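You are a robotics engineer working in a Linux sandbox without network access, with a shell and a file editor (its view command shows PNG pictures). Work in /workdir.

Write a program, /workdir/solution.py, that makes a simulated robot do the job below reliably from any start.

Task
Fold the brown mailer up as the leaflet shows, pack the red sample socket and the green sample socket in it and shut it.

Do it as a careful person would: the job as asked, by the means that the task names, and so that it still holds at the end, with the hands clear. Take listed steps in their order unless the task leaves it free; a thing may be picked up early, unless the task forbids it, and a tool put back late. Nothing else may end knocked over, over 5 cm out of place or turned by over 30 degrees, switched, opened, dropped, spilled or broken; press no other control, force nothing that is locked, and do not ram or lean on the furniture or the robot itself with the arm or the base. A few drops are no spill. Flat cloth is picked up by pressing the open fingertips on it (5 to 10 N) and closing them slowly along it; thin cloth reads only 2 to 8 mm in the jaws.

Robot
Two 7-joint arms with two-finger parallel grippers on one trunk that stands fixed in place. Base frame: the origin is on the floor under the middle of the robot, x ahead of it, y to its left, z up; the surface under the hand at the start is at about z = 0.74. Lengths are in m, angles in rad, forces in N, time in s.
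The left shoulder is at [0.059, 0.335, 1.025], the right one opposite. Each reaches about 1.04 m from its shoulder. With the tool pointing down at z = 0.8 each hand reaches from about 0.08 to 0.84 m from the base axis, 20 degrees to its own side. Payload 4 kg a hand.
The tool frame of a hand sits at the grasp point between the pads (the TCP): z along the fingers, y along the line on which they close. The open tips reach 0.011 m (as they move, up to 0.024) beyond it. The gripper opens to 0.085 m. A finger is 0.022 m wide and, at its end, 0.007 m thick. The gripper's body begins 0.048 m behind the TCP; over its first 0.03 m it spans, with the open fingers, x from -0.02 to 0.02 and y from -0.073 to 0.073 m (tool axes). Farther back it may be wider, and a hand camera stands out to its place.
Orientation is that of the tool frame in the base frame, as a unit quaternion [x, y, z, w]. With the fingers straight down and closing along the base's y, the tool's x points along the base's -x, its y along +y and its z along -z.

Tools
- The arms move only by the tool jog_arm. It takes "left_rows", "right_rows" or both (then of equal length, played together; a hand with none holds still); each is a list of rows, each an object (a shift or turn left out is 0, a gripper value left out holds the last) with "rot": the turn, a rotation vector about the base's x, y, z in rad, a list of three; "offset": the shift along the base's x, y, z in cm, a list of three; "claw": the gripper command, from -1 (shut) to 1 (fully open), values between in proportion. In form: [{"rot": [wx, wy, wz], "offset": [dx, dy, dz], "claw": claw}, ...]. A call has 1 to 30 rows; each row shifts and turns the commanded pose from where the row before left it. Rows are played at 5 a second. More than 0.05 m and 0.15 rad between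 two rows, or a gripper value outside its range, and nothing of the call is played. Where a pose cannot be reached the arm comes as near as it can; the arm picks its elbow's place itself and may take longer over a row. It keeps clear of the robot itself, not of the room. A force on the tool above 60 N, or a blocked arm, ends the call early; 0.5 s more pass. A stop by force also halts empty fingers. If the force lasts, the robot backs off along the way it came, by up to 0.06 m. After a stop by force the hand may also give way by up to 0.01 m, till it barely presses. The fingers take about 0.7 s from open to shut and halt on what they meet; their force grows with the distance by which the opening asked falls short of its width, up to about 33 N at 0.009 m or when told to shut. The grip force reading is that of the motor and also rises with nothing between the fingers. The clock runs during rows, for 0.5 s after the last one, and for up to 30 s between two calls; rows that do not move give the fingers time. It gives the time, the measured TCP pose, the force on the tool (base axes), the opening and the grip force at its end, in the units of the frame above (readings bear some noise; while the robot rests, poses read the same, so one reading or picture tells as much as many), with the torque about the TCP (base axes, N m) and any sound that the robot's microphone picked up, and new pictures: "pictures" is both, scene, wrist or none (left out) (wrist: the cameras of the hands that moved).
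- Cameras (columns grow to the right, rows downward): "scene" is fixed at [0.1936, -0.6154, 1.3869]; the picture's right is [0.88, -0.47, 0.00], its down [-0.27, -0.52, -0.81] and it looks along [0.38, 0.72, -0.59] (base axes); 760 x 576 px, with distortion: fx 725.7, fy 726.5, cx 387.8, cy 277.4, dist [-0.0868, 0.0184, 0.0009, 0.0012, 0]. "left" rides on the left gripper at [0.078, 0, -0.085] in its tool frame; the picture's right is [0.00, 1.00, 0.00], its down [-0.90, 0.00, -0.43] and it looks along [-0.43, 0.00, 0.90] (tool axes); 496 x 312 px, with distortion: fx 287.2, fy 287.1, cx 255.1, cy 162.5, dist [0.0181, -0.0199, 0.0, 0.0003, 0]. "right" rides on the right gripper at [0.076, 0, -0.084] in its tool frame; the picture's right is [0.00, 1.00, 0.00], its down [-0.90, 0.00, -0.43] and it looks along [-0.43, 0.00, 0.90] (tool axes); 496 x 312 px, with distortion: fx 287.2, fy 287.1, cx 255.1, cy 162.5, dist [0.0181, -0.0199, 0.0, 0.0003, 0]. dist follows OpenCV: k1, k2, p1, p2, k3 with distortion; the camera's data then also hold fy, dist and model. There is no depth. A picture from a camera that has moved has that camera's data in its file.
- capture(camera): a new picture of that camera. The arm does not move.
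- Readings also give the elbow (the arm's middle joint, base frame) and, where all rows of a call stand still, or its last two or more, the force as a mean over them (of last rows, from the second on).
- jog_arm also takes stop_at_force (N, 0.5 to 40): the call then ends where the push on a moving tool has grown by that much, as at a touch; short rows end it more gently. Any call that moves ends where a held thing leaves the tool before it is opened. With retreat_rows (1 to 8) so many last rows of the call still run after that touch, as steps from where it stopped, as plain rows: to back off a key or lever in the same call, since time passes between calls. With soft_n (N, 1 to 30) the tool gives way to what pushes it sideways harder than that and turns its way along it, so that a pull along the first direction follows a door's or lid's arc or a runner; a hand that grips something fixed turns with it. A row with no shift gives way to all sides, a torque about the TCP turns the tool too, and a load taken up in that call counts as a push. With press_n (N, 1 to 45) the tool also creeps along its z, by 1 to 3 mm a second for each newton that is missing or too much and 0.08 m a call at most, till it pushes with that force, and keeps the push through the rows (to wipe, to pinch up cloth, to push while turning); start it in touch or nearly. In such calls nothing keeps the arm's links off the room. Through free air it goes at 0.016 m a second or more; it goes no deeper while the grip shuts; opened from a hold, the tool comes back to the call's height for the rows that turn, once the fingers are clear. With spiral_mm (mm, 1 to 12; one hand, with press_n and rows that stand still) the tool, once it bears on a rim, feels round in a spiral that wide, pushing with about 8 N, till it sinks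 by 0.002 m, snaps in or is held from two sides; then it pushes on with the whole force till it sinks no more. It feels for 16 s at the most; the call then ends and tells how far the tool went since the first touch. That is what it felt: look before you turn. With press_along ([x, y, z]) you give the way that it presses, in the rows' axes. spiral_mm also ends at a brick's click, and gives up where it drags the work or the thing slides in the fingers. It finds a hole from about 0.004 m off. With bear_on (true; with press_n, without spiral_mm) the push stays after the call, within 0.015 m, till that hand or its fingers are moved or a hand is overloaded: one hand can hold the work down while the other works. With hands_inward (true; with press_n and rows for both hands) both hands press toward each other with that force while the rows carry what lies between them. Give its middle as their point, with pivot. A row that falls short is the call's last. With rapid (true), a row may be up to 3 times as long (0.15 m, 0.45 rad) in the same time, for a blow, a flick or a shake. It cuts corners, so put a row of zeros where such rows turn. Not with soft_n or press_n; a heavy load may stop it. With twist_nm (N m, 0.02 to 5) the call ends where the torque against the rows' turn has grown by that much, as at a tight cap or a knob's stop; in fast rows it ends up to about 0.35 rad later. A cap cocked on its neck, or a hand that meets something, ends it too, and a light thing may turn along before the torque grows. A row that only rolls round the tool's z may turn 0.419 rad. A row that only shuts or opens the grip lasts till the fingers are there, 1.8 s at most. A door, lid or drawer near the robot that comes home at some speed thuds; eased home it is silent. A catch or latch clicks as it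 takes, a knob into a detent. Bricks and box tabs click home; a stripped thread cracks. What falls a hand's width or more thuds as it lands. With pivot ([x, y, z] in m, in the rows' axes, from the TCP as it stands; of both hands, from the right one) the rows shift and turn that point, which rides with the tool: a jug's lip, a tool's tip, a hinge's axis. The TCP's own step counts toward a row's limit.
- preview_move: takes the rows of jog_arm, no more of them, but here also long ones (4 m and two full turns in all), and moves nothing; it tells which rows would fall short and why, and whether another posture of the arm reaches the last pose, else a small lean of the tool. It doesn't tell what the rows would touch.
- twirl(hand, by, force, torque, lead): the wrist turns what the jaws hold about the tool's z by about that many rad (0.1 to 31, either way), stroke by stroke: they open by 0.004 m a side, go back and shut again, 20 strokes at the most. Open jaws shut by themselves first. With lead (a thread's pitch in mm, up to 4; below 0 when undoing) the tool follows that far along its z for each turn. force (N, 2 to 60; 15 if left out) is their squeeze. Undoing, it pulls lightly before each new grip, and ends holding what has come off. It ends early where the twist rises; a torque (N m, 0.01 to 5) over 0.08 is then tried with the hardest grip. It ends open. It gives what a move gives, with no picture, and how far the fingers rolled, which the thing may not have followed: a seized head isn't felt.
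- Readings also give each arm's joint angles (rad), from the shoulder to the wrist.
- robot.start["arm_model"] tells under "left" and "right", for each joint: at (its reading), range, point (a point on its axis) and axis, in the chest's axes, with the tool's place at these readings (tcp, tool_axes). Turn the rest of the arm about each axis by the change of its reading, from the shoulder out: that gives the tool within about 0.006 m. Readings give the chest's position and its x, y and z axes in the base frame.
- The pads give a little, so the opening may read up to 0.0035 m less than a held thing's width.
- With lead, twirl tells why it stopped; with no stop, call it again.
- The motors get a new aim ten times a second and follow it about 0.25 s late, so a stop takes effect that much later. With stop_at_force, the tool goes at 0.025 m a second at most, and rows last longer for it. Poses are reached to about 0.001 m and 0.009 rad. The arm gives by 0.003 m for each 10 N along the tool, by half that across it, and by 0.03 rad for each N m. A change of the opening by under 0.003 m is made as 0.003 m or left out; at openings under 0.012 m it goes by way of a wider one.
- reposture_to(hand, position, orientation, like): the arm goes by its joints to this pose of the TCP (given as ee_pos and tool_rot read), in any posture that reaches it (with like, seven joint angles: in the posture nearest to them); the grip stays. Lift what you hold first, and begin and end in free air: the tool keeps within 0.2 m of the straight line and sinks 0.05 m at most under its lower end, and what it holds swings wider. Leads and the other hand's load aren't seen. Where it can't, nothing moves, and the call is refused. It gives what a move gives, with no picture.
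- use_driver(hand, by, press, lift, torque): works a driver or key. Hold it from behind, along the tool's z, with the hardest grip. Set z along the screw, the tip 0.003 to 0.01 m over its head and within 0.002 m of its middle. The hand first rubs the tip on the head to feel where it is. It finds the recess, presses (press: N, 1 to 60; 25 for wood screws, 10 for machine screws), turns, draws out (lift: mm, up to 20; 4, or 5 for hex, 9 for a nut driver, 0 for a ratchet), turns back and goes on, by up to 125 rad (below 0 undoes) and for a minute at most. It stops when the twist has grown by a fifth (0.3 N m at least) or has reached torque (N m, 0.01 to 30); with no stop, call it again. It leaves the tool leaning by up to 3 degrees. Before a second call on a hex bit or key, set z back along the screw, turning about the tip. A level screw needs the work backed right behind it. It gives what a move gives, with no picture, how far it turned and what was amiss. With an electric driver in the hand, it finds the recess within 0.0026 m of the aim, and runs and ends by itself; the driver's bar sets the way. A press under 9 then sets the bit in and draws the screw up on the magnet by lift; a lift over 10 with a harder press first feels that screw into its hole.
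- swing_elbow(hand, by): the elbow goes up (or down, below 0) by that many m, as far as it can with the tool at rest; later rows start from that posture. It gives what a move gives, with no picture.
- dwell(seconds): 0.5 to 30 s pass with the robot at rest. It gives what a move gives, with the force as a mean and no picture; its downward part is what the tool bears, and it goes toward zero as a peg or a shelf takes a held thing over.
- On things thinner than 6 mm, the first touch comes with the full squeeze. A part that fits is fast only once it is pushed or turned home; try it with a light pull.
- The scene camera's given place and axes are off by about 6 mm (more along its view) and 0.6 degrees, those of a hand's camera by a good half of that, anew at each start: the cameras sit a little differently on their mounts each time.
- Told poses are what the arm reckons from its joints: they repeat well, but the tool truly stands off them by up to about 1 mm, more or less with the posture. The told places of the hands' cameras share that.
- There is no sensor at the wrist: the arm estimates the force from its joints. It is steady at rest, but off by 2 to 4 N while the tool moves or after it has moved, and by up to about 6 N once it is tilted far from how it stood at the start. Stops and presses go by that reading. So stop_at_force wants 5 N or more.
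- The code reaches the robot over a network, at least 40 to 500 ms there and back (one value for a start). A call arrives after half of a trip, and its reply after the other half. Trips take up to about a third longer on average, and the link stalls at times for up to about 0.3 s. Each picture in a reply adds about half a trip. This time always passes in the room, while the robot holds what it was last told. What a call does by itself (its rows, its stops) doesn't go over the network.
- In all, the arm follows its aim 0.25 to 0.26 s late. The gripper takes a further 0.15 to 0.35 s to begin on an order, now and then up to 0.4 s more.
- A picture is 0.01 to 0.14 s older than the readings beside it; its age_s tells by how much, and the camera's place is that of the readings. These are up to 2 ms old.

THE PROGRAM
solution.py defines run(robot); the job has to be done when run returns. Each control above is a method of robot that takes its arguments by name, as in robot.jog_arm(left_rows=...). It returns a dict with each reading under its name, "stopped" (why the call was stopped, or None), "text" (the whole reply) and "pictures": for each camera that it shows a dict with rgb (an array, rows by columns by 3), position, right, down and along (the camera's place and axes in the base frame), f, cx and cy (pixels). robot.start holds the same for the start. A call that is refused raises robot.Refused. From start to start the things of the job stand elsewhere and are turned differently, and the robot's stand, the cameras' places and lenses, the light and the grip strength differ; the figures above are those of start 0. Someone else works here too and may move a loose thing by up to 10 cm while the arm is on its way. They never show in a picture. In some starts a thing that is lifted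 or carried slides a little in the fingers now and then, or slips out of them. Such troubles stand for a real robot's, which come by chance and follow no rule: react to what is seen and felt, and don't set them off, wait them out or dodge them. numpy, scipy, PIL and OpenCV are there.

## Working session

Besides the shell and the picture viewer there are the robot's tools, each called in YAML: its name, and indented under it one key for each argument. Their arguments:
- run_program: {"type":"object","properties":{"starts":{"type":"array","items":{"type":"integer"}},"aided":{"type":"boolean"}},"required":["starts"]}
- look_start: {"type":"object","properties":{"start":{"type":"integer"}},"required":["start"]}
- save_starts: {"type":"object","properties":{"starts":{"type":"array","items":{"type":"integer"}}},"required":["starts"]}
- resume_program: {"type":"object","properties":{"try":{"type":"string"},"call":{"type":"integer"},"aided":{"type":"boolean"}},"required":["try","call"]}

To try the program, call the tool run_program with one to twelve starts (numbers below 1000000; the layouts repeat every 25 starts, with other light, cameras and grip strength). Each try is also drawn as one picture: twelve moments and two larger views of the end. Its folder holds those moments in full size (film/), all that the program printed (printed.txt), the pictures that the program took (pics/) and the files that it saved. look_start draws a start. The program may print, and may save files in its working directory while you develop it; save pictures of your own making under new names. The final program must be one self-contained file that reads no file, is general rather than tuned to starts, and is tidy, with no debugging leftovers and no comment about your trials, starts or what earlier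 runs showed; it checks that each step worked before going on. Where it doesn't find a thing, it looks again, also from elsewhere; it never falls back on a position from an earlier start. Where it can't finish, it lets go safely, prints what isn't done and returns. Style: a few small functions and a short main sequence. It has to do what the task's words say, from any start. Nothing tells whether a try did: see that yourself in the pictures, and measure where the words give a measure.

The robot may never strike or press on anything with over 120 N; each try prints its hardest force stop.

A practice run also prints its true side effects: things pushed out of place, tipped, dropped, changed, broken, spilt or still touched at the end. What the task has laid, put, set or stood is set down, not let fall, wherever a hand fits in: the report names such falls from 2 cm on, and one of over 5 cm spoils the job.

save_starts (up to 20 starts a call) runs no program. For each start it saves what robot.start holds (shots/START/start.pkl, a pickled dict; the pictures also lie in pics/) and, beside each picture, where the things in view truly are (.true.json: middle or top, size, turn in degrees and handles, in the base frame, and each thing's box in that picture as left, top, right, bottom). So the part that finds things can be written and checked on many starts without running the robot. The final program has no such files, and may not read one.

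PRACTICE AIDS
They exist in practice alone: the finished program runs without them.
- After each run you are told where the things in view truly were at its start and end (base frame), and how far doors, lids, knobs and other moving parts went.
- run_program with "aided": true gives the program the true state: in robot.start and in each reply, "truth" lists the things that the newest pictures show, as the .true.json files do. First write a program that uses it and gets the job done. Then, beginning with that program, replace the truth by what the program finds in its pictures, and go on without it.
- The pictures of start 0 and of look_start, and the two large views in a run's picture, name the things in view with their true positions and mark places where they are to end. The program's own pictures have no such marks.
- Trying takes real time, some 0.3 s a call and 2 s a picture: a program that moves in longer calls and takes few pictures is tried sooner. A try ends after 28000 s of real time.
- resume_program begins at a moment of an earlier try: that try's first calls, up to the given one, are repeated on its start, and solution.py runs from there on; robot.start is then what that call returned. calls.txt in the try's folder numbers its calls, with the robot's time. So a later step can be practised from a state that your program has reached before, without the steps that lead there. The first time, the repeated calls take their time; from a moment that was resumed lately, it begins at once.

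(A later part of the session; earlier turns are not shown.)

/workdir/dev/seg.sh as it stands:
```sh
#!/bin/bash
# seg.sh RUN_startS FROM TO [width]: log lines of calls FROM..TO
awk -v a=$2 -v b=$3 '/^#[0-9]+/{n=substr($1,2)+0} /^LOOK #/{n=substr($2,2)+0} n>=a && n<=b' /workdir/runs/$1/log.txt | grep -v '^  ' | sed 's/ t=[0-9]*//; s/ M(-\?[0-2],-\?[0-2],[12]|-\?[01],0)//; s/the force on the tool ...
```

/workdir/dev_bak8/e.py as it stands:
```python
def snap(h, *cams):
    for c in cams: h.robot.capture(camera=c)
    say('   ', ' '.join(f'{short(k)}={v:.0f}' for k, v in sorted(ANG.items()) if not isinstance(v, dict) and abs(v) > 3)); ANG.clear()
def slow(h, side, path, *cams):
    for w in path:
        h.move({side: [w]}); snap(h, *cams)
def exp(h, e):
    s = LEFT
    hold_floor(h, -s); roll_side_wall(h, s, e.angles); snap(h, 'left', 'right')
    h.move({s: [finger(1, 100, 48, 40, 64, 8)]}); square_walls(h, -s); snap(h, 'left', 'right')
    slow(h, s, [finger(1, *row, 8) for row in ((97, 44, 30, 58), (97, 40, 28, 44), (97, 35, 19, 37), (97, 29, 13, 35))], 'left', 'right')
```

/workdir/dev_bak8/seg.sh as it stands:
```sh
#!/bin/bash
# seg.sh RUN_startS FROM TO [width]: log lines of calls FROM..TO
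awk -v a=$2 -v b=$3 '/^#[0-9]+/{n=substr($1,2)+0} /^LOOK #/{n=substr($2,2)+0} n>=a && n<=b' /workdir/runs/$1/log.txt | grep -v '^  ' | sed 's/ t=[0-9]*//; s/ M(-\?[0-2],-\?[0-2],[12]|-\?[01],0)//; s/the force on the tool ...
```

```bash
cd /workdir; cat dev/eyes.py; cat dev/dev.py dev/dbg.py
```

```text
# ---------------------------------------------------------------- seeing

TABLE = 740.0


def prism(outline, low, high):
    """Points all along the two rims of an upright prism."""
    corners = np.array(outline, float)
    rim = np.vstack([np.linspace(a, b, int(np.linalg.norm(b - a) / 6) + 1, endpoint=False)
                     for a, b in zip(corners, np.roll(corners, -1, axis=0))])
    return np.vstack([np.c_[rim, np.full(len(rim), z)] for z in (low, high)])


def rectangle(x0, x1, y0, y1):
    return [(x0, y0), (x1, y0), (x1, y1), (x0, y1)]


def mailer_panels():
    """For each panel of the flat mailer: its parent, a point on its crease, the crease's axis and its outline."""
    tuck = [(228, 77.5), (270, 77.5), (284, 71.6), (290, 57.5)]
    ear = [(57.5, 90), (120.5, 90), (119, 114), (105, 139.5), (57.5, 139.5)]
    wing = [(126, 82), (127, 91), (137, 114), (152, 132), (170, 142), (200, 142), (221, 82)]
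    panels = {"front": ("floor", (-54, 0), Y, rectangle(-123, -54, -90, 90)),
              "back": ("floor", (54, 0), -Y, rectangle(54, 123, -90, 90)),
              "lid": ("back", (123, 0), -Y, rectangle(123, 228, -82, 82)),
              "flap": ("lid", (228, 0), -Y, tuck + [(x, -y) for x, y in tuck[::-1]])}
    for side in NAME:
        for name, parent, crease, outline in (
                ("front ear", "front", 90, [(-x, y) for x, y in ear]), ("back ear", "back", 90, ear),
                ("wing", "lid", 82, wing), ("outer", "floor", 93.3, rectangle(-55, 55, 93.3, 162.3)),
                ("top", ("outer", side), 162.3, rectangle(-51, 51, 162.3, 169.1)),
                ("inner", ("top", side), 169.1, rectangle(-49, 49, 169.1, 237.3))):
            panels[name, side] = (parent, (0, side * crease), side * X, [(x, side * y) for x, y in outline])
    return panels


class Mailer:
    """The mailer's shape. Its values are x, y and yaw, then the angle of each crease."""

    panels = mailer_panels()
    points = {name: prism(panel[3], 0, 3) for name, panel in panels.items()}
    floor = prism(rectangle(-54, 54, -93.3, 93.3), 0, 3)
    index = {name: 3 + i for i, name in enumerate(panels)}

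    def solids(self, values):
        frames = {"floor": (spin(values[2]).as_matrix(), np.array([*values[:2], TABLE]))}
        solids = [self.floor @ frames["floor"][0].T + frames["floor"][1]]
        for (name, (parent, crease, axis, _)), angle in zip(self.panels.items(), values[3:]):
            turn, shift = frames[parent]
            folded = turn @ cv2.Rodrigues(axis * np.radians(angle))[0]
            frames[name] = folded, shift + (turn - folded) @ [*crease, 1.5]
            solids.append(self.points[name] @ folded.T + frames[name][1])
        return solids


class Socket:
    """The coloured parts of a socket: flange, lid and hinge. Its values are x, y and yaw."""

    parts = [prism([(x * a, y * b) for x, y, pair in ((1, 1, 1), (-1, 1, -1), (-1, -1, 1), (1, -1, -1))
                    for a, b in ((24, 21), (21, 24))[::pair]], 39.5, 45),
             prism([(1.5 + 21 * cos(a), 21 * sin(a)) for a in range(0, 360, 20)], 45, 53.5),
             prism(rectangle(15, 26.5, -10.5, 10.5), 45, 53)]

    def solids(self, values):
        return [spin(values[2]).apply(part) + [*values[:2], TABLE] for part in self.parts]


class View:
    """A picture from a hand's camera, free of distortion, with the fingers left out."""

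    def __init__(self, side, picture, tcp, tool, gap):
        self.side = side
        self.position = np.array(picture["position"]) * 1000
        self.axes = np.array([picture["right"], picture["down"], picture["along"]])
        self.lens = np.array([[picture["f"], 0, picture["cx"]], [0, picture["fy"], picture["cy"]], [0, 0, 1]])
        rgb = cv2.undistort(np.ascontiguousarray(picture["rgb"]), self.lens, np.array(picture["dist"], float))
        red, green, blue = np.log(cv2.GaussianBlur(rgb.astype(np.float32), (0, 0), 0.7) + 2).transpose(2, 0, 1)
        self.warmth = red - blue
        self.tints = {"red": red - green - 0.8 * np.abs(green - blue), "green": np.minimum(green - red, green - blue + 0.3)}
        tip = finger_length(gap)
        fingers = [tcp + tool.apply(np.vstack([prism(rectangle(-15, 15, gap / 2 - 5, gap / 2 + 15), tip - 40, tip + 4),
                                               prism(rectangle(-20, 20, gap / 2 - 5, 70), -50, -45)]) * [1, way, 1])
                   for way in (1, -1)]
        self.clear = np.pad(self.draw(fingers, np.zeros(6))[3:-3, 3:-3] == 0, 3)
        hue = cv2.GaussianBlur(red - green - 0.35 * self.warmth, (0, 0), 1.2)
        gaudy = (np.abs(hue - np.median(hue[self.clear])) > 0.1).astype(np.uint8)
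        self.plain = self.clear & (cv2.dilate(gaudy, np.ones((3, 3))) == 0)

    def project(self, points, mount):
        """mount is how far the camera sits off its told place (mm) and axes (degrees)."""
        local = ((points - self.position) @ self.axes.T - mount[:3]) @ cv2.Rodrigues(np.radians(mount[3:]))[0]
        return local[:, :2] / np.maximum(local[:, 2:], 10) * self.lens.diagonal()[:2] + self.lens[:2, 2]

    def on_level(self, column, row, z, mount):
        """The point at this height that a pixel shows, and its depth."""
        ray = cv2.Rodrigues(np.radians(mount[3:]))[0] @ np.linalg.solve(self.lens, [column, row, 1]) @ self.axes
        eye = self.position + mount[:3] @ self.axes
        depth = (z - eye[2]) / ray[2]
        return eye + depth * ray, depth

    def draw(self, solids, mount, scale=1):
        """The silhouette of convex solids."""
        mask = np.zeros([round(size * scale) for size in self.warmth.shape], np.uint8)
        pixels = (((self.project(np.vstack(solids), mount) + 0.5) * scale - 0.5) * 8).astype(np.int32)
        for outline in np.split(pixels, np.cumsum([len(solid) for solid in solids])[:-1]):
            cv2.fillConvexPoly(mask, cv2.convexHull(outline), 1, shift=3)
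        return mask


def sample(image, points):
    points = points.astype(np.float32).reshape(len(points), -1, 2)
    return cv2.remap(image.astype(np.float32), points[..., 0], points[..., 1], cv2.INTER_LINEAR)


class Fit:
    """Matches a shape's silhouette to where some views show its colour.

    colour(view, mask) gives an image from 0 (not that colour) to 1 and the pixels that count."""

    def __init__(self, shape, views, colour, mounts):
        self.shape, self.views, self.colour, self.mounts = shape, views, colour, mounts

    def masks(self, values, scale=1):
        solids = self.shape.solids(values)
        return [view.draw(solids, self.mounts[view.side], scale) for view in self.views]

    def best(self, candidates, near=None, scale=0.25):
        """The candidate whose silhouettes correlate best with the colour; near stays unless one is clearly better."""
        targets = []
        for view, mask in zip(self.views, self.masks(near) if near is not None else [None] * len(self.views)):
            tone, valid = (cv2.resize(np.float32(image), None, fx=scale, fy=scale, interpolation=cv2.INTER_AREA)
                           for image in self.colour(view, mask))
            targets.append((valid > 0.5, tone[valid > 0.5] - tone[valid > 0.5].mean()))

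        def score(values):
            shown = [(mask[valid], tone) for mask, (valid, tone) in zip(self.masks(values, scale), targets)]
            spread = sum(mask.sum() * (1 - mask.mean()) for mask, _ in shown)
            return sum(tone @ mask for mask, tone in shown) / np.sqrt(spread + 1)

        best = max(candidates, key=score)
        return near if near is not None and score(best) < 1.002 * score(near) else best

    def edges(self, view, solids, reach):
        """The points that lie on the silhouette, their normals, and by how many pixels the colour reaches beyond them."""
        mount = self.mounts[view.side]
        mask = cv2.morphologyEx(view.draw(solids, mount, 2), cv2.MORPH_CLOSE, np.ones((5, 5)))
        mask = cv2.resize(np.float32(mask), view.warmth.shape[::-1], interpolation=cv2.INTER_AREA)
        tone, valid = self.colour(view, mask > 0.5)
        soft = cv2.GaussianBlur(mask, (0, 0), 1.5)
        pixels = view.project(np.vstack(solids), mount)
        normals = -np.hstack([sample(slope, pixels) for slope in np.gradient(soft)[::-1]])
        steep = np.linalg.norm(normals, axis=1)
        chosen = np.flatnonzero((steep > 0.15) & (sample(soft, pixels)[:, 0] < 0.72) & (sample(valid, pixels)[:, 0] > 0.9))
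        normals = normals[chosen] / steep[chosen, None]
        across = pixels[chosen, None] + np.arange(-reach, reach + 1)[:, None] * normals[:, None]
        return chosen, normals, sample((tone - mask) * valid, across).sum(axis=1) if len(chosen) else np.zeros(0)

    def refine(self, values, spread, calibrate=False, reaches=(20, 20, 14, 14, 9, 9, 6, 6, 4, 4, 4)):
        """Gauss-Newton on the edges. spread tells how far each value may be off; calibrate also fits the cameras' mounts."""
        free = np.flatnonzero(spread)
        spread = np.r_[spread[free], 0.5, np.tile(np.repeat([3.0, 0.4], 3), 2) * (1 if calibrate else 1e-6)]
        values, change = np.array(values, float), np.zeros(len(spread))
        for reach in reaches:
            solids = self.shape.solids(values)
            points = np.vstack(solids)
            nudged = [np.vstack(self.shape.solids(values + 0.01 * unit)) for unit in np.eye(len(values))[free]]
            matrix, vector = np.diag(spread ** -2), -change * spread ** -2
            for view in self.views:
                chosen, normals, offsets = self.edges(view, solids, reach)
                mount = self.mounts[view.side]
                here = view.project(points[chosen], mount)
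                moved = [view.project(other[chosen], mount) for other in nudged] + [here + 0.01 * normals]
                moved += [view.project(points[chosen], mount + 0.01 * unit) if side == view.side else here
                          for side in NAME for unit in np.eye(6)]
                slopes = ((np.array(moved) - here) * normals).sum(axis=2) / 0.01
                offsets = offsets - change[len(free)]
                weights = 1 / (1 + (offsets * 5 / reach) ** 2) / (reach / 3) ** 2
                matrix += slopes * weights @ slopes.T
                vector += slopes @ (weights * offsets)
            step = np.linalg.solve(matrix, vector)
            change += step
            values[free] += step[:len(free)]
            for side, part in zip(NAME, step[-12:].reshape(2, 6)):
                self.mounts[side] = self.mounts[side] + part
        return values

    def misfit(self, values):
        """The share of the silhouette that the colour contradicts, slivers aside."""
        wrong, area = 0, 1
        for view, mask in zip(self.views, self.masks(values)):
            tone, valid = self.colour(view, mask)
            differs = np.where(mask, ~binary_fill_holes(tone > 0.5), tone > 0.5) & valid
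            wrong += cv2.morphologyEx(differs & cv2.dilate(mask, np.ones((25, 25))), cv2.MORPH_OPEN, np.ones((4, 4))).sum()
            area += (mask & valid).sum()
        return wrong / area if area > 300 else 1.0


def card(view, mask):
    """Card is warmer in colour than the table. The two levels are read inside and around the silhouette, if there is one."""
    low, high = np.percentile(view.warmth[view.plain], [20, 95])
    if mask is not None:
        inside = (cv2.erode(np.uint8(mask), np.ones((7, 7))) > 0) & view.plain
        around = (cv2.dilate(np.uint8(mask), np.ones((41, 41))) > cv2.dilate(np.uint8(mask), np.ones((7, 7)))) & view.plain
        if min(inside.sum(), around.sum()) > 300:
            low = np.median(view.warmth[around])
            high = max(np.percentile(view.warmth[inside], 35), low + 0.2)
    return np.clip((view.warmth - (low + high) / 2) / (high - low) * 1.4 + 0.5, 0, 1), view.plain


def varied(values, name, angles):
    """The mailer's values with one crease at each of these angles."""
    return [np.where(np.arange(len(values)) == Mailer.index[name], angle, values) for angle in angles]


def search(fit, values, reach_x, reach_y):
    """The best place on a grid around these values."""
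    return fit.best([values + np.r_[x, y, yaw, np.zeros(len(values) - 3)] for yaw in range(-45, 46, 15)
                     for x in np.linspace(-reach_x, reach_x, reach_x // 14) for y in np.linspace(-reach_y, reach_y, reach_y // 14)])


def follow(fit, values, expected):
    """Fits the mailer after a step that should have brought some creases to the expected angles."""
    values, spread = values.copy(), np.r_[30, 30, 15, np.full(len(values) - 3, 3.0)]
    for name, angle in expected.items():
        values[Mailer.index[name]], spread[Mailer.index[name]] = angle, 12
    best = fit.refine(values, spread)
    for names, afar in ((expected, False), (Mailer.panels, False), (Mailer.panels, True), (Mailer.panels, False)):
        misfit = fit.misfit(best)
        if misfit < (0.002 if names is expected else 0.01):
            break
        trial = search(fit, values, 126, 126) if afar else best
        for name in names:
            trial = fit.best(varied(trial, name, range(0, 91, 10)), trial, 0.5)
        trial = fit.refine(trial, spread * (1 if names is expected else 3))
        if fit.misfit(trial) < misfit - 0.002:
            best = trial
    return best


def tint(colour):
    """Tells where a view shows a socket's red or green."""
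    def tone(view, mask=None):
        level = view.tints[colour] - np.percentile(view.tints[colour][view.clear], 65)
        return np.clip((level - {"red": 0.33, "green": 0.25}[colour]) * 4 + 0.5, 0, 1), view.clear
    return tone


def spot(views, mounts, colour):
    """Where the largest full, round patch of this colour and of a socket's size lies, or None."""
    found = []
    for view in views:
        tone, valid = tint(colour)(view)
        depth = cv2.distanceTransform(np.uint8(binary_fill_holes(tone > 0.5) & valid), cv2.DIST_L2, 5)
        for row, column in np.argwhere((depth == cv2.dilate(depth, np.ones((31, 31)))) & (depth > 6)):
            point, distance = view.on_level(column, row, TABLE + 48, mounts[view.side])
            radius = depth[row, column] * distance / view.lens[0, 0]
            disc = cv2.circle(np.zeros(tone.shape, np.uint8), (int(column), int(row)), int(depth[row, column]), 1, -1)
            if 15 < radius < 32 and distance < 700 and tone[disc > 0].mean() > 0.85:
                found.append((radius, *point))
    return np.array(max(found)[1:]) if found else None


class Eyes:
    """Keeps track of the mailer and finds the sockets, with the hands' cameras."""

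    def __init__(self, hands):
        self.hands = hands
        self.mounts = {}
        self.views = []
        self.angles = dict.fromkeys(Mailer.panels, 0.0)

    def view(self, side):
        picture = self.hands.robot.capture(camera=NAME[side])["pictures"][NAME[side]]
        return View(side, picture, *self.hands.measured(side), self.hands.opening(side))

    def look(self, x, y, lean_y, turns):
        """Takes a picture with each hand from high above this place."""
        tips = {side: self.hands.tip(side) for side in NAME}
        self.hands.move({side: [at(y=max(tip[1], 150), z=max(tip[2], 130)), at(x, y, 250, turns[side], 0, lean_y, OPEN), at()]
                         for side, tip in tips.items()})
        return [self.view(side) for side in NAME]

    def survey(self):
        """Looks at the mailer from the front and from the back."""
        turns = {side: (10, -165) if self.hands.tip(side)[3] > -75 else (-165, 10) for side in NAME}
        self.views = [view for i in range(2) for view in self.look(-10, 150, 20, {side: turns[side][i] for side in NAME})]
        return Fit(Mailer(), self.views, card, self.mounts)

    def adopt(self, values):
        self.hands.origin[:2], self.hands.yaw = values[:2], values[2]
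        self.angles = dict(zip(Mailer.panels, values[3:]))

    def find_mailer(self):
        """Finds the flat mailer and uses its outline to tell how the cameras sit on their mounts."""
        flat = np.zeros(len(Mailer.panels))
        spread = np.r_[50, 50, 20, flat]
        for place in ((410, 50), (450, -100), (450, 200), (560, 50)):
            self.mounts = {side: np.zeros(6) for side in NAME}
            self.adopt(np.r_[place, 0, flat])
            fit = self.survey()
            values = fit.refine(search(fit, np.r_[place, 0, flat], 154, 210), spread)
            if fit.misfit(values) < 0.15:
                self.adopt(values)
                fit.views = fit.views + self.survey().views
                values = fit.refine(fit.refine(values, spread), spread, True, (9, 6, 6, 4, 4, 4, 3, 3))
                if fit.misfit(values) < 0.02:
                    return self.adopt(values)
        raise Failed("the flat mailer is not to be seen")

    def check(self, expected):
        """Finds the mailer anew; tells whether these creases have about the angles expected of them."""
        values = np.r_[self.hands.origin[:2], self.hands.yaw, list(self.angles.values())]
        self.adopt(follow(self.survey(), values, expected))
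        return all(self.angles[name] > 0.8 * angle for name, angle in expected.items())

    def find_socket(self, colour):
        """Where a socket stands, from the last survey or else from new pictures around the mailer."""
        point = spot(self.views, self.mounts, colour)
        for x, y, lean_y, turn in ((100, 230, 0, -165), (60, 260, 0, 10), (-60, 300, -10, -165), (180, 150, 20, -165)):
            if point is None:
                self.views = self.views + self.look(x, y, lean_y, dict.fromkeys(NAME, turn))
                point = spot(self.views, self.mounts, colour)
        if point is None:
            raise Failed(f"the {colour} socket is not to be seen")
        return point

    def sight(self, side, colour):
        """The x, y and yaw of a socket below a hand, or None."""
        fit, spread = Fit(Socket(), [self.view(side)], tint(colour), self.mounts), np.r_[10, 10, 20]
        point = spot(fit.views, self.mounts, colour)
        if point is None:
            return None
        values = fit.best([np.r_[point[:2], yaw] for yaw in range(0, 360, 15)], scale=0.5)
        values = fit.refine(values, spread, reaches=(14, 9, 6, 6))
        return fit.best([fit.refine(values + [0, 0, yaw], spread, reaches=(6, 4, 4)) for yaw in range(0, 360, 90)], scale=1)

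    def still_there(self, side, colour, socket):
        return Fit(Socket(), [self.view(side)], tint(colour), self.mounts).misfit(socket) < 0.25


# ---- development only (perception logging) ----
ANG = {}; DATA = []; SHOTS = []
TN = {'front': 'front wall', 'back': 'back wall', 'lid': 'lid', 'flap': 'tuck flap'}
for sd in NAME:
    for k, n in (('front ear', 'front ear'), ('back ear', 'back ear'), ('wing', 'lid wing'), ('outer', 'outer wall'), ('top', 'wall top'), ('inner', 'inner wall')): TN[k, sd] = NAME[sd] + ' ' + n
class Spy:
    def __init__(s, robot): s.r = robot; s.start = robot.start; s.Refused = robot.Refused
    def __getattr__(s, k): return getattr(s.r, k)
    def capture(s, camera):
        out = s.r.capture(camera=camera); NCALL[0] += 1; s.last = out
        for t in out.get('truth', []):
            if t['name'].startswith('brown mailer ') and 'now' in t: ANG[t['name'][13:]] = t['now']
            if 'sample socket' in t['name'] or t['name'] == 'brown mailer': ANG[t['name']] = t
        return out
_view, _survey, _check, _sight, _still, _find, _fm = Eyes.view, Eyes.survey, Eyes.check, Eyes.sight, Eyes.still_there, Eyes.find_socket, Eyes.find_mailer
def view(e, side):
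    v = _view(e, side); h = e.hands
    SHOTS.append((side, h.tip(side)[3], h.robot.last['pictures'][NAME[side]], h.measured(side), h.opening(side))); return v
def survey(e):
    ANG.clear(); return _survey(e)
def keep(e, tag, n, **k):
    h = e.hands; m = ANG.get('brown mailer')
    o, yaw = (np.array(m['centre']) * 1000, (m['yaw'] + 180) % 180 - 90) if m else (h.origin.copy(), h.yaw)
    DATA.append(dict(tag=tag, call=NCALL[0], views=SHOTS[-n:], angles=dict(ANG), origin=o, yaw=yaw, state=(h.origin.copy(), h.yaw, dict(e.angles), dict(e.mounts), dict(h.heading)), **k))
    return o, yaw, m
def tell(e, tag, n, exp={}):
    h = e.hands; o, yaw, m = keep(e, tag, n, expected=exp); t = ''
    for k, a in e.angles.items():
        tr = ANG.get(TN[k])
        if k in exp and (len(exp) < 4 or abs(a - exp[k]) > 5) or tr is not None and abs(tr - a) > 7: t += f" {short(TN[k])}={a:.0f}/{'?' if tr is None else round(tr)}"
    t += ' [%.0f,%.0f,%.0f]' % (e.angles['front'], e.angles['back'], e.angles['lid'])
    mis = Fit(Mailer(), e.views[:4], card, e.mounts).misfit(np.r_[h.origin[:2], h.yaw, list(e.angles.values())])
    say(f"LOOK #{NCALL[0]} {tag} ({h.origin[0]:.0f},{h.origin[1]:.0f},{h.yaw:.0f})" + (' e(%.0f,%.0f,%.1f)' % (*(h.origin - o)[:2], h.yaw - yaw) if m else '') + (f' mis{mis:.3f}' if mis > .004 else '') + t)
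    say('  truth', ' '.join(f'{short(k)}={v:.0f}' for k, v in sorted(ANG.items()) if not isinstance(v, dict) and abs(v) > 3))
def check(e, exp):
    ok = _check(e, exp); tell(e, STEP[0] + ('' if ok else ' NOT'), 4, exp); return ok
def find_mailer(e):
    _fm(e); tell(e, 'flat', 8); say('  mounts', e.mounts)
def serr(c, w):
    t = ANG.get(c + ' sample socket')
    if w is None or not t: return f'{w}'
    a = t['yaw'] + 90; d = spin(-a).apply(np.r_[w[:2] - np.array(t['centre'][:2]) * 1000, 0]) - [6.5, 0, 0]
    return f"({w[0]:.0f},{w[1]:.0f}) e({d[0]:.1f},{d[1]:.1f}" + (f",{(w[2] - a + 180) % 360 - 180:.0f})" if abs(w[2]) < 600 else ')') + (f" tilt{t['tilt']}" if t['tilt'] else '')
def sight(e, side, c):
    ANG.pop(c + ' sample socket', None); w = _sight(e, side, c); keep(e, 'socket ' + c, 1); say(f'SIGHT #{NCALL[0]}', c, 'z%.0f' % e.hands.tip(side)[2], serr(c, w)); return w
def still(e, side, c, w):
    ok = _still(e, side, c, w); keep(e, 'between ' + c, 1, socket=w)
    say('SIGHT still', ok, '%.2f' % Fit(Socket(), [View(side, SHOTS[-1][2], *SHOTS[-1][3], SHOTS[-1][4])], tint(c), e.mounts).misfit(w), serr(c, w)); return ok
def find(e, c):
    n = len(SHOTS); w = _find(e, c)
    if len(SHOTS) > n: keep(e, 'scan ' + c, len(SHOTS) - n)
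    say('  find', c, len(SHOTS) - n, serr(c, w)); return w
Eyes.view, Eyes.survey, Eyes.check, Eyes.sight, Eyes.still_there, Eyes.find_socket, Eyes.find_mailer = view, survey, check, sight, still, find, find_mailer
STEP = ['']
def named(f):
    def g(*a, **k):
        STEP[0] = f.__name__.replace('fold_', '').replace('_side', '').replace('_wall', '') + (' ' + a[2] if f.__name__ == 'pack_socket' else ' ' + 'RL'[a[1] > 0])
        try: return f(*a, **k)
        except Failed as x: say('STOPPED', STEP[0], x); raise
    return g
for n in 'nudge fold_front_wall raise_back_wall crease_back_wall slide_box fold_ears raise_side_wall lock_side_wall pack_socket fold_flap fold_wing shut_lid'.split(): globals()[n] = named(globals()[n])
_grip = Hands.grip
def grip(h, side, gap):
    o = _grip(h, side, gap); show(h, 'grip%.0f' % gap, [side]); return o
Hands.grip = grip
def restore(h, e, st, call):
    h.origin, h.yaw, e.angles, e.mounts, h.heading = np.array(st[0]), st[1], st[2], {k: np.array(v) for k, v in st[3].items()}, st[4]; NCALL[0] = call
_ready = Hands.ready
def ready(h):
    j = {s: np.degrees(h.state[NAME[s] + '_joint angles']).round().astype(int).tolist() for s in NAME}; n = NCALL[0]; _ready(h)
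    say('NOTE reposture' if NCALL[0] > n else '  joints', j[1], j[-1])
Hands.ready = ready


# ---- development only ----
import pickle
np.set_printoptions(suppress=True, precision=1, linewidth=200)
LOG = open('log.txt', 'w'); KEEP = []; FILM = []; NCALL = [0]; VIEW = [(200, 30)]
def say(*a): print(*a, file=LOG, flush=True)
def truth(h, name):
    for t in h.state.get('truth', []):
        if t['name'] == name: return t
def true_frame(h):
    t = truth(h, 'brown mailer')
    if t: h.origin[:2] = np.array(t['centre'][:2]) * 1000; h.yaw = (t['yaw'] + 180) % 180 - 90
def short(n): return n.replace('left ', 'L').replace('right ', 'R').replace(' wall', '').replace('lid wing','wing').replace('front ear','fe').replace('back ear','be').replace('tuck ','').replace(' ', '')
def show(h, tag, sides=(), snap=False):
    t = f"#{NCALL[0]} {tag} t={h.state['clock']:.0f}"
    for s in sides:
        t += f" {NAME[s][0]}({','.join('%.0f' % v for v in h.tip(s)[:3])}) F({','.join('%.0f' % v for v in h.force(s))})"
        if 'sim' not in globals(): t += ' j%.0f,%.0f,%.0f' % tuple(np.degrees(h.state[NAME[s] + '_joint angles'])[[2, 5, 6]])
        if abs(h.opening(s) - h.gap[s]) > 2: t += f" o{h.opening(s):.1f}"
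    for x in sorted(h.state.get('truth', []), key=lambda x: x['name']):
        n = x['name']
        if n == 'brown mailer':
            d = spin(-h.yaw).apply(np.array(x['centre']) * 1000 - h.origin)
            t += f" M({d[0]:.0f},{d[1]:.0f},{d[2]:.0f}|{(x['yaw'] + 180 - h.yaw) % 180 - 90:.0f},{x['tilt']})"
        elif n.startswith('brown mailer') and 'now' in x and abs(x['now'] - LAST.get(n, 0)) > 1.9:
            t += f" {short(n[13:])}={x['now']:.0f}"; LAST[n] = x['now']
    extra = [l for l in h.state['text'].split('\n') if l and not l.startswith(('clock', 'stops so far', 'left_', 'right_', 'chest', 'left joints', 'right joints'))]
    t += ' ' + ' | '.join(extra)[:200]
    if 'sim' in globals():
        t += ' ' + h.robot.contacts()
        if snap: FILM.append(h.robot.draw(*VIEW[0])); cv2.putText(FILM[-1], tag, (4, 16), 0, .5, (0, 0, 255), 1)
    say(t)
LAST = {}
_move, _wait, _note = Hands.move, Hands.wait, Hands.note
def note(h, reply):
    NCALL[0] += 1; _note(h, reply)

def move(h, paths, **k):
    import sys; f = sys._getframe(1)
    try: return _move(h, paths, **k)
    finally: show(h, f'{f.f_code.co_name[5:13]}', paths, True)
def wait(h, s): _wait(h, s); show(h, 'wait')
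Hands.move, Hands.wait, Hands.note = move, wait, note
```

```bash
cd /workdir; cat dev/e.py
```

```text
def snap(h, *cams):
    if 'sim' in globals(): return
    for c in cams: h.robot.capture(camera=c)
    say('   ', ' '.join(f'{short(k)}={v:.0f}' for k, v in sorted(ANG.items()) if not isinstance(v, dict) and abs(v) > 3)); ANG.clear()
def slow(h, side, path, *cams):
    for w in path:
        h.move({side: [w]}); snap(h, *cams)
def front_test(hands, side, depths, hold_s=5):
    wall = Crease((-HALF_X, 25, 1.5), -X, Z)
    drag = {12: (2, 13, 0), 16: (7, 15, 0), 30: (6, 20, 5), 50: (3, 20, 10), 85: (1, 14, 10)}
    def edge(angle):
        squeeze, under, lean_y = between(angle, drag)
        return wall.edge(angle, 69, squeeze, -180, under, lean_y, step=8)
    hold(hands, -side, 30, 25, 0, 22, 22, force=37)
    hands.move({side: above(wall.edge(0, 74, 0, -180))})
    pry_up(hands, side, wall, 69, 42, -180, 15)
    hands.move({side: [edge(a) for a in (12, 16, 23, 30, 40, 50, 65, 85)]})
    for z in depths:
        hands.move({side: [wall.face(a, r, -180, 0, 10) for a, r in ((100, 57), (115, 59), (128, 63), (140, 68))] + [at(0, z=z, step=6)]})
        hands.wait(hold_s); snap(hands, NAME[side])
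        hands.move({side: [wall.face(a, r, -180, 0, 10) for a, r in ((140, 66), (115, 59), (90, 57))] + [at(-90, z=58)]})
        hands.wait(3); snap(hands, NAME[side])
    hands.move({side: [at(z=120)]})
    hands.move({-side: LIFT_OFF})
def back_test(hands, side, angles, hold_s=5):
    wall = Crease((HALF_X, 10, 1.5), X, Z)
    hands.move({side: [at(250, 130, 230, -160, 0, 10, 0), at(y=10)]})
    hold(hands, -side, 0, 200, -170, 0, 14)
    hands.move({side: [wall.edge(a, 236, 0, -160, 20, 10) for a in (42, 55, 70, 90)]})
    for angle in angles:
        hands.move({side: [wall.face(a, 218, -160, 0, 10, step=25) for a in (105, 120, 135, 149)]})
        hands.move({side: [wall.face(a, r, -160, 5, 10, step=20) for a, r in ((146, 140), (141, 66))]})
        hands.move({side: [wall.face(angle, 66, -160, 5, 10, step=6)]})
        hands.wait(hold_s); snap(hands, NAME[side])
        hands.move({side: [wall.face(a, r, -160, 5, 10, step=20) for a, r in ((138, 66), (142, 140))] + [wall.face(a, 218, -160, 0, 10, step=25) for a in (144, 130, 110, 92, 75)]})
        hands.wait(3); snap(hands, NAME[side])
    hands.move({side: [at(130, 200, 240)]})
    hands.move({-side: LIFT_OFF})
def exp(h, e):
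    find_things(h, e)
    long = h.origin[0] > 430
    front_test(h, RIGHT, (42, 36, 30, 24) if not long else (50, 42), 30 if long else 5); e.check({'front': 85})
    raise_back_wall(h, RIGHT, 2); e.check({'back': 42})
    back_test(h, RIGHT, (146, 154, 162, 170) if not long else (141, 150), 30 if long else 5); e.check({'back': 85})
    slide_box(h, RIGHT, h.origin[0] + 20, h.origin[1], 0); e.check({'back': 85, 'front': 85})
```

```bash
cd /workdir; dev/seg.sh 042_start148 155 200 260; echo; dev/seg.sh 042_start139 160 200 260
```

```text
#157  l(-10,149,249) F(1,1,1) j-42,57,-42 r(-10,150,250) F(0,2,-2) j-88,76,125 
LOOK #159 raise L (502,-77,3) e(2,-1,0.2) Louter=39/? [82,82,6]
#161 front r(-64,52,105) F(0,2,-0) j-11,47,-121 
#162 front r(-54,52,36) F(2,2,2) j-9,37,-122 
#163 grip0 r(-54,52,36) F(2,2,2) j-9,37,-122 o2.9 back=81 front=90 
#164 front r(-54,52,35) F(2,1,4) j-9,37,-122 o2.9 
#166 side_wal l(-19,120,91) F(1,1,3) j-81,37,107 Lbe=88 Lfe=89 Linner=13 Louter=86 Lwalltop=5 
#167 side_wal l(-19,73,59) F(-0,-1,3) j-74,40,97 Linner=25 Louter=90 Lwalltop=64 
#168 wait 
#169 _side_wa l(-19,81,18) F(-0,-2,2) j-63,67,95 Linner=89 Lwalltop=68 
#170 _side_wa l(-19,91,21) F(-1,-3,1) j-64,67,95 o9.4 Linner=111 
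#171 grip28 l(-19,92,23) F(-1,-2,-1) j-64,67,95 Linner=105 Lwalltop=64 
#172 _side_wa l(-19,90,102) F(0,-1,1) j-69,75,99 Lbe=86 Lfe=86 Linner=60 Louter=51 Lwalltop=38 
#173 grip0 l(-19,90,101) F(0,-1,0) j-69,75,99 
#174 _side_wa l(-19,88,80) F(-0,-1,2) j-67,74,99 Linner=69 Lwalltop=43 
#175 _side_wa l(-15,85,73) F(-4,-3,20) j-67,72,99 Lbe=94 Linner=73 Louter=53 
#176 wait 
#177 _side_wa l(-16,89,80) F(1,-1,1) j-67,74,99 Lbe=86 Linner=69 Louter=50 
#178 _side_wa l(-28,83,73) F(-3,-0,25) j-67,71,96 Lbe=97 Linner=75 Louter=54 
#179 wait back=83 
#180 _side_wa l(-29,89,80) F(0,-1,-0) j-67,73,97 Lbe=86 Linner=69 Louter=49 
#181 _side_wa l(-10,83,72) F(-3,-2,29) j-66,72,100 Lbe=100 Linner=74 Louter=54 
#182 wait Lbe=102 
#183 _side_wa l(-10,89,80) F(0,1,1) j-67,74,100 Lbe=86 Linner=69 Louter=50 
#184 _side_wa l(-11,89,119) F(1,-1,0) j-69,78,102 Linner=60 Lwalltop=38 
#185 ront_go r(-54,52,36) F(0,2,0) j-9,37,-122 o2.9 
#186 grip28 r(-54,52,36) F(0,1,1) j-9,37,-121 front=85 
#187 ront_go r(-64,171,100) F(1,-0,0) j-11,43,-104 
#188  l(-10,150,250) F(-0,-0,1) j-86,68,100 r(-9,150,250) F(1,2,0) j-40,66,-15 
#191  l(-10,150,249) F(-0,-0,1) j-40,57,-41 r(-10,150,250) F(2,2,-0) j-88,75,126 
LOOK #193 lock L NOT (503,-77,3) e(1,-1,0.3) mis0.005 Louter=50/49 Lwalltop=50/38 Linner=82/60 [85,84,6]
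#195 front r(-65,52,105) F(2,2,0) j-10,48,-121 
#196 front r(-54,52,36) F(1,3,1) j-10,37,-121 
#197 grip0 r(-54,52,36) F(1,3,1) j-9,37,-121 o2.9 front=90 
#198 front r(-53,52,36) F(-1,3,4) j-9,37,-121 o2.9 
#200 side_wal l(-19,72,59) F(-0,2,3) j-74,40,98 Lbe=89 Lfe=89 Louter=85 

LOOK #161 raise L (437,60,-4) e(0,-0,0.2) mis0.009 Louter=39/? Linner=1/9 [82,79,10]
#163 front r(-65,52,104) F(-1,3,1) j-11,50,-149 
#164 front r(-55,52,36) F(1,3,1) j-9,40,-148 
#165 grip0 r(-54,52,36) F(0,3,1) j-9,40,-148 o2.7 front=90 
#166 front r(-55,52,36) F(-1,4,6) j-9,40,-148 o2.7 
#168 side_wal l(-19,120,92) F(2,2,0) j-74,39,151 Lbe=88 Lfe=89 Linner=13 Louter=85 Lwalltop=5 
#169 side_wal l(-19,72,59) F(1,1,1) j-63,29,139 Linner=21 Louter=89 Lwalltop=70 
#170 wait 
#171 _side_wa l(-19,81,18) F(2,-1,1) j-41,40,115 Linner=83 Lwalltop=77 
#172 _side_wa l(-19,91,20) F(1,-6,-2) j-41,41,117 o9.2 Linner=111 Lwalltop=69 
#173 grip28 l(-19,90,20) F(2,-3,-0) j-41,41,116 Linner=102 Lwalltop=67 
#174 _side_wa l(-19,90,100) F(1,0,-1) j-50,52,124 Lbe=84 Lfe=86 Linner=60 Louter=50 Lwalltop=42 
#175 grip0 l(-19,90,100) F(1,0,-1) j-50,52,124 
#176 _side_wa l(-20,89,80) F(2,-1,-0) j-48,49,122 Linner=66 Lwalltop=46 
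#177 _side_wa l(-15,86,73) F(-4,0,26) j-47,48,122 Lbe=90 Linner=72 
#178 wait Lbe=92 
#179 _side_wa l(-15,88,80) F(1,0,-0) j-48,49,122 Lbe=84 Linner=66 
#180 _side_wa l(-28,85,72) F(-4,-1,32) j-48,47,120 Lbe=93 Linner=72 
#181 wait Lbe=96 
#182 _side_wa l(-28,89,80) F(0,0,-0) j-48,48,121 Lbe=84 Linner=66 Router=36 
#183 _side_wa l(-10,84,72) F(-7,-1,36) j-47,48,122 Lbe=94 Linner=72 
#184 wait Lbe=97 
#185 _side_wa l(-10,89,80) F(3,-0,0) j-48,50,123 Lbe=84 Linner=66 Louter=48 
#186 _side_wa l(-9,89,120) F(1,0,-0) j-52,56,126 Linner=60 Lwalltop=42 
#187 ront_go r(-55,52,38) F(-2,1,1) j-9,40,-148 o2.7 M(-1,-1,3|-0,2) 
#188 grip28 r(-55,52,38) F(-2,1,1) j-9,40,-148 front=85 Lfe=84 
#189 ront_go r(-64,170,102) F(-3,-0,-0) j-11,41,-137 
#190  l(-11,150,250) F(1,0,-1) j-69,62,145 r(-10,149,250) F(-1,1,1) j-36,53,-35 
#193  l(-10,150,250) F(2,1,-0) j-25,63,-6 r(-10,150,250) F(0,2,0) j-82,57,105 
LOOK #195 lock L NOT (437,60,-5) e(1,1,-0.6) mis0.009 Louter=49/? Lwalltop=35/42 Linner=78/60 [86,84,7]
#197 front r(-63,53,105) F(-1,2,-1) j-8,50,-147 
#198 front r(-54,52,35) F(-1,1,1) j-6,40,-146 
#199 grip0 r(-54,52,35) F(-0,1,1) j-6,40,-146 o2.7 front=90 Lfe=86 
#200 front r(-54,52,35) F(-1,2,5) j-6,39,-146 o2.7 
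```

```bash
cd /workdir; grep -n "def square_walls" -A75 dev_bak8/steps.py; grep -v '^  ' runs/037_start8/log.txt | grep -n -i -E "square|lock|roll|latch" | cut -c1-230 | head -80
```

```text
180:def square_walls(hands, side):
181-    """Pulls the front and back walls upright by the tops of their ears."""
182-    hands.move({side: LIFT_OFF + [at(0, 92, 100, 90, 0, 0, OPEN), at(z=76), at(z=63, step=5)]})
183-    hands.move({side: [at(z=62, gap=76), at(z=61, gap=68), at(z=60, gap=60), at()]})
184-
185-
186-def latch_side_wall(hands, side):
187-    """Pinches the inner wall down over the ears, then presses on the wall's top to drive its tabs into their slots."""
188-    hands.move({side: [finger(1, *row, 8) for row in ((97, 44, 30, 58), (97, 40, 28, 44), (97, 35, 19, 37), (97, 24, 7, 34), (97, 17, 0, 33))]})
189-    hands.move({side: [finger(1, *row, 8) for row in ((96, 18, 0, 26), (96, 20, 0, 19), (95, 21, 0, 13), (93, 20, 0, 3))] + [at(), at()]})
190-    hands.grip(side, max(28, hands.opening(side) + 12))
191-    hands.move({side: [at(z=45, step=10), at(z=100), at(-3, 89)]})
192-    hands.grip(side, 0)
193-    hands.move({side: [at(z=80)]})
194-    for x, depth in ((-3, 61), (-20, 57), (16, 57)):
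195-        if hands.heard.count("click") < 2:
196-            hands.move({side: [at(x), at(z=depth, step=4)]})
197-            hands.wait(1.5)
198-            hands.move({side: [at(z=80, step=10)]})
199-    hands.move({side: [at(z=120)]})
200-
201-
202-def lock_first_side(hands, side, angles):
203-    hold_floor(hands, -side)
204-    roll_side_wall(hands, side, angles)
205-    hands.move({side: [finger(1, 100, 48, 40, 64, 8)]})
206-    square_walls(hands, -side)
207-    latch_side_wall(hands, side)
208-    hands.move({-side: [at(z=68, step=5)]})
209-    hands.grip(-side, OPEN)
210-    hands.move({-side: [at(z=120)]})
211-
212-
213-def lock_second_side(hands, side, angles):
214-    hands.move({-side: [at(turn=-180, gap=30), at(-5, 90, 110), at(z=22)]})
215-    hands.grip(-side, 0)
216-    roll_side_wall(hands, side, angles)
217-    latch_side_wall(hands, side)
218-    hands.grip(-side, 30)
219-    hands.move({-side: [at(z=120)]})
220-
221-
222-# ---------------------------------------------------------------- shutting
223-
224-LID = Crease((HALF_X, 0, 70.5), Z, -X)
225-
226-
227-def hold_front(hands, side):
228-    hands.move({side: [at(-64, 170, 150, 90, 0, 0, 0), at(z=95), at(y=10), at(-58, z=80, gap=28), at(-54, z=36, step=20)]})
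229-    if not 1 < hands.grip(side, 0) < 6:
230-        raise Failed("the front wall is not in the fingers")
231-    hands.move({side: [at(z=33)]})
232-
233-
234-def let_front_go(hands, side):
235-    hands.move({side: [at(z=36)]})
236-    hands.grip(side, 28)
237-    hands.move({side: [at(-58, z=80), at(-64, z=100), at(y=170, gap=0)]})
238-
239-
240-def best_place(hands, sockets):
241-    """The nearest place for the half-folded mailer where both arms can lean beside it and no socket is in the way."""
242-    start = np.array([hands.origin[0], hands.yaw])
243-
244-    def blocked(x, yaw):
245-        offsets = np.abs(spin(-yaw).apply(np.array(sockets) - [x, *hands.origin[1:]]))[:, :2]
246-        return np.linalg.norm(np.maximum(offsets - [55, 240], 0), axis=1).min() < 52
247-
248-    def cost(place):
249-        wrists = [(side, [place[0], *hands.origin[1:]] + spin(place[1]).apply([x, side * y, 285]))
250-                  for side in NAME for x, y in ((0, 370), (-63, 252))]
251-        cramped = sum(max(0, 300 - np.linalg.norm(wrist - SHOULDER * [1, side, 1])) for side, wrist in wrists)
252-        return cramped + 2 * max(0, abs(place[1] - hands.origin[1] / 15) - 8) + np.abs(place - start) @ [0.05, 0.2]
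253-
254-    places = [start + (x, yaw) for x in range(0, 141, 10) for yaw in range(-36, 37, 3)]
255-    places = [place for place in places if not any(blocked(*start + (place - start) * part) for part in (0.5, 0.75, 1))]
118:LOOK lockL [511.   6. 740.] 2.0 Lfe=90 Linner=91 Louter=90 Lwalltop=88 Rbe=84 Rfe=84 Rinner=10
132:LOOK lockR [510.   6. 740.] 2.0 Lfe=90 Linner=92 Louter=90 Lwalltop=87 Rfe=90 Rinner=88 Router=90 Rwalltop=91
```

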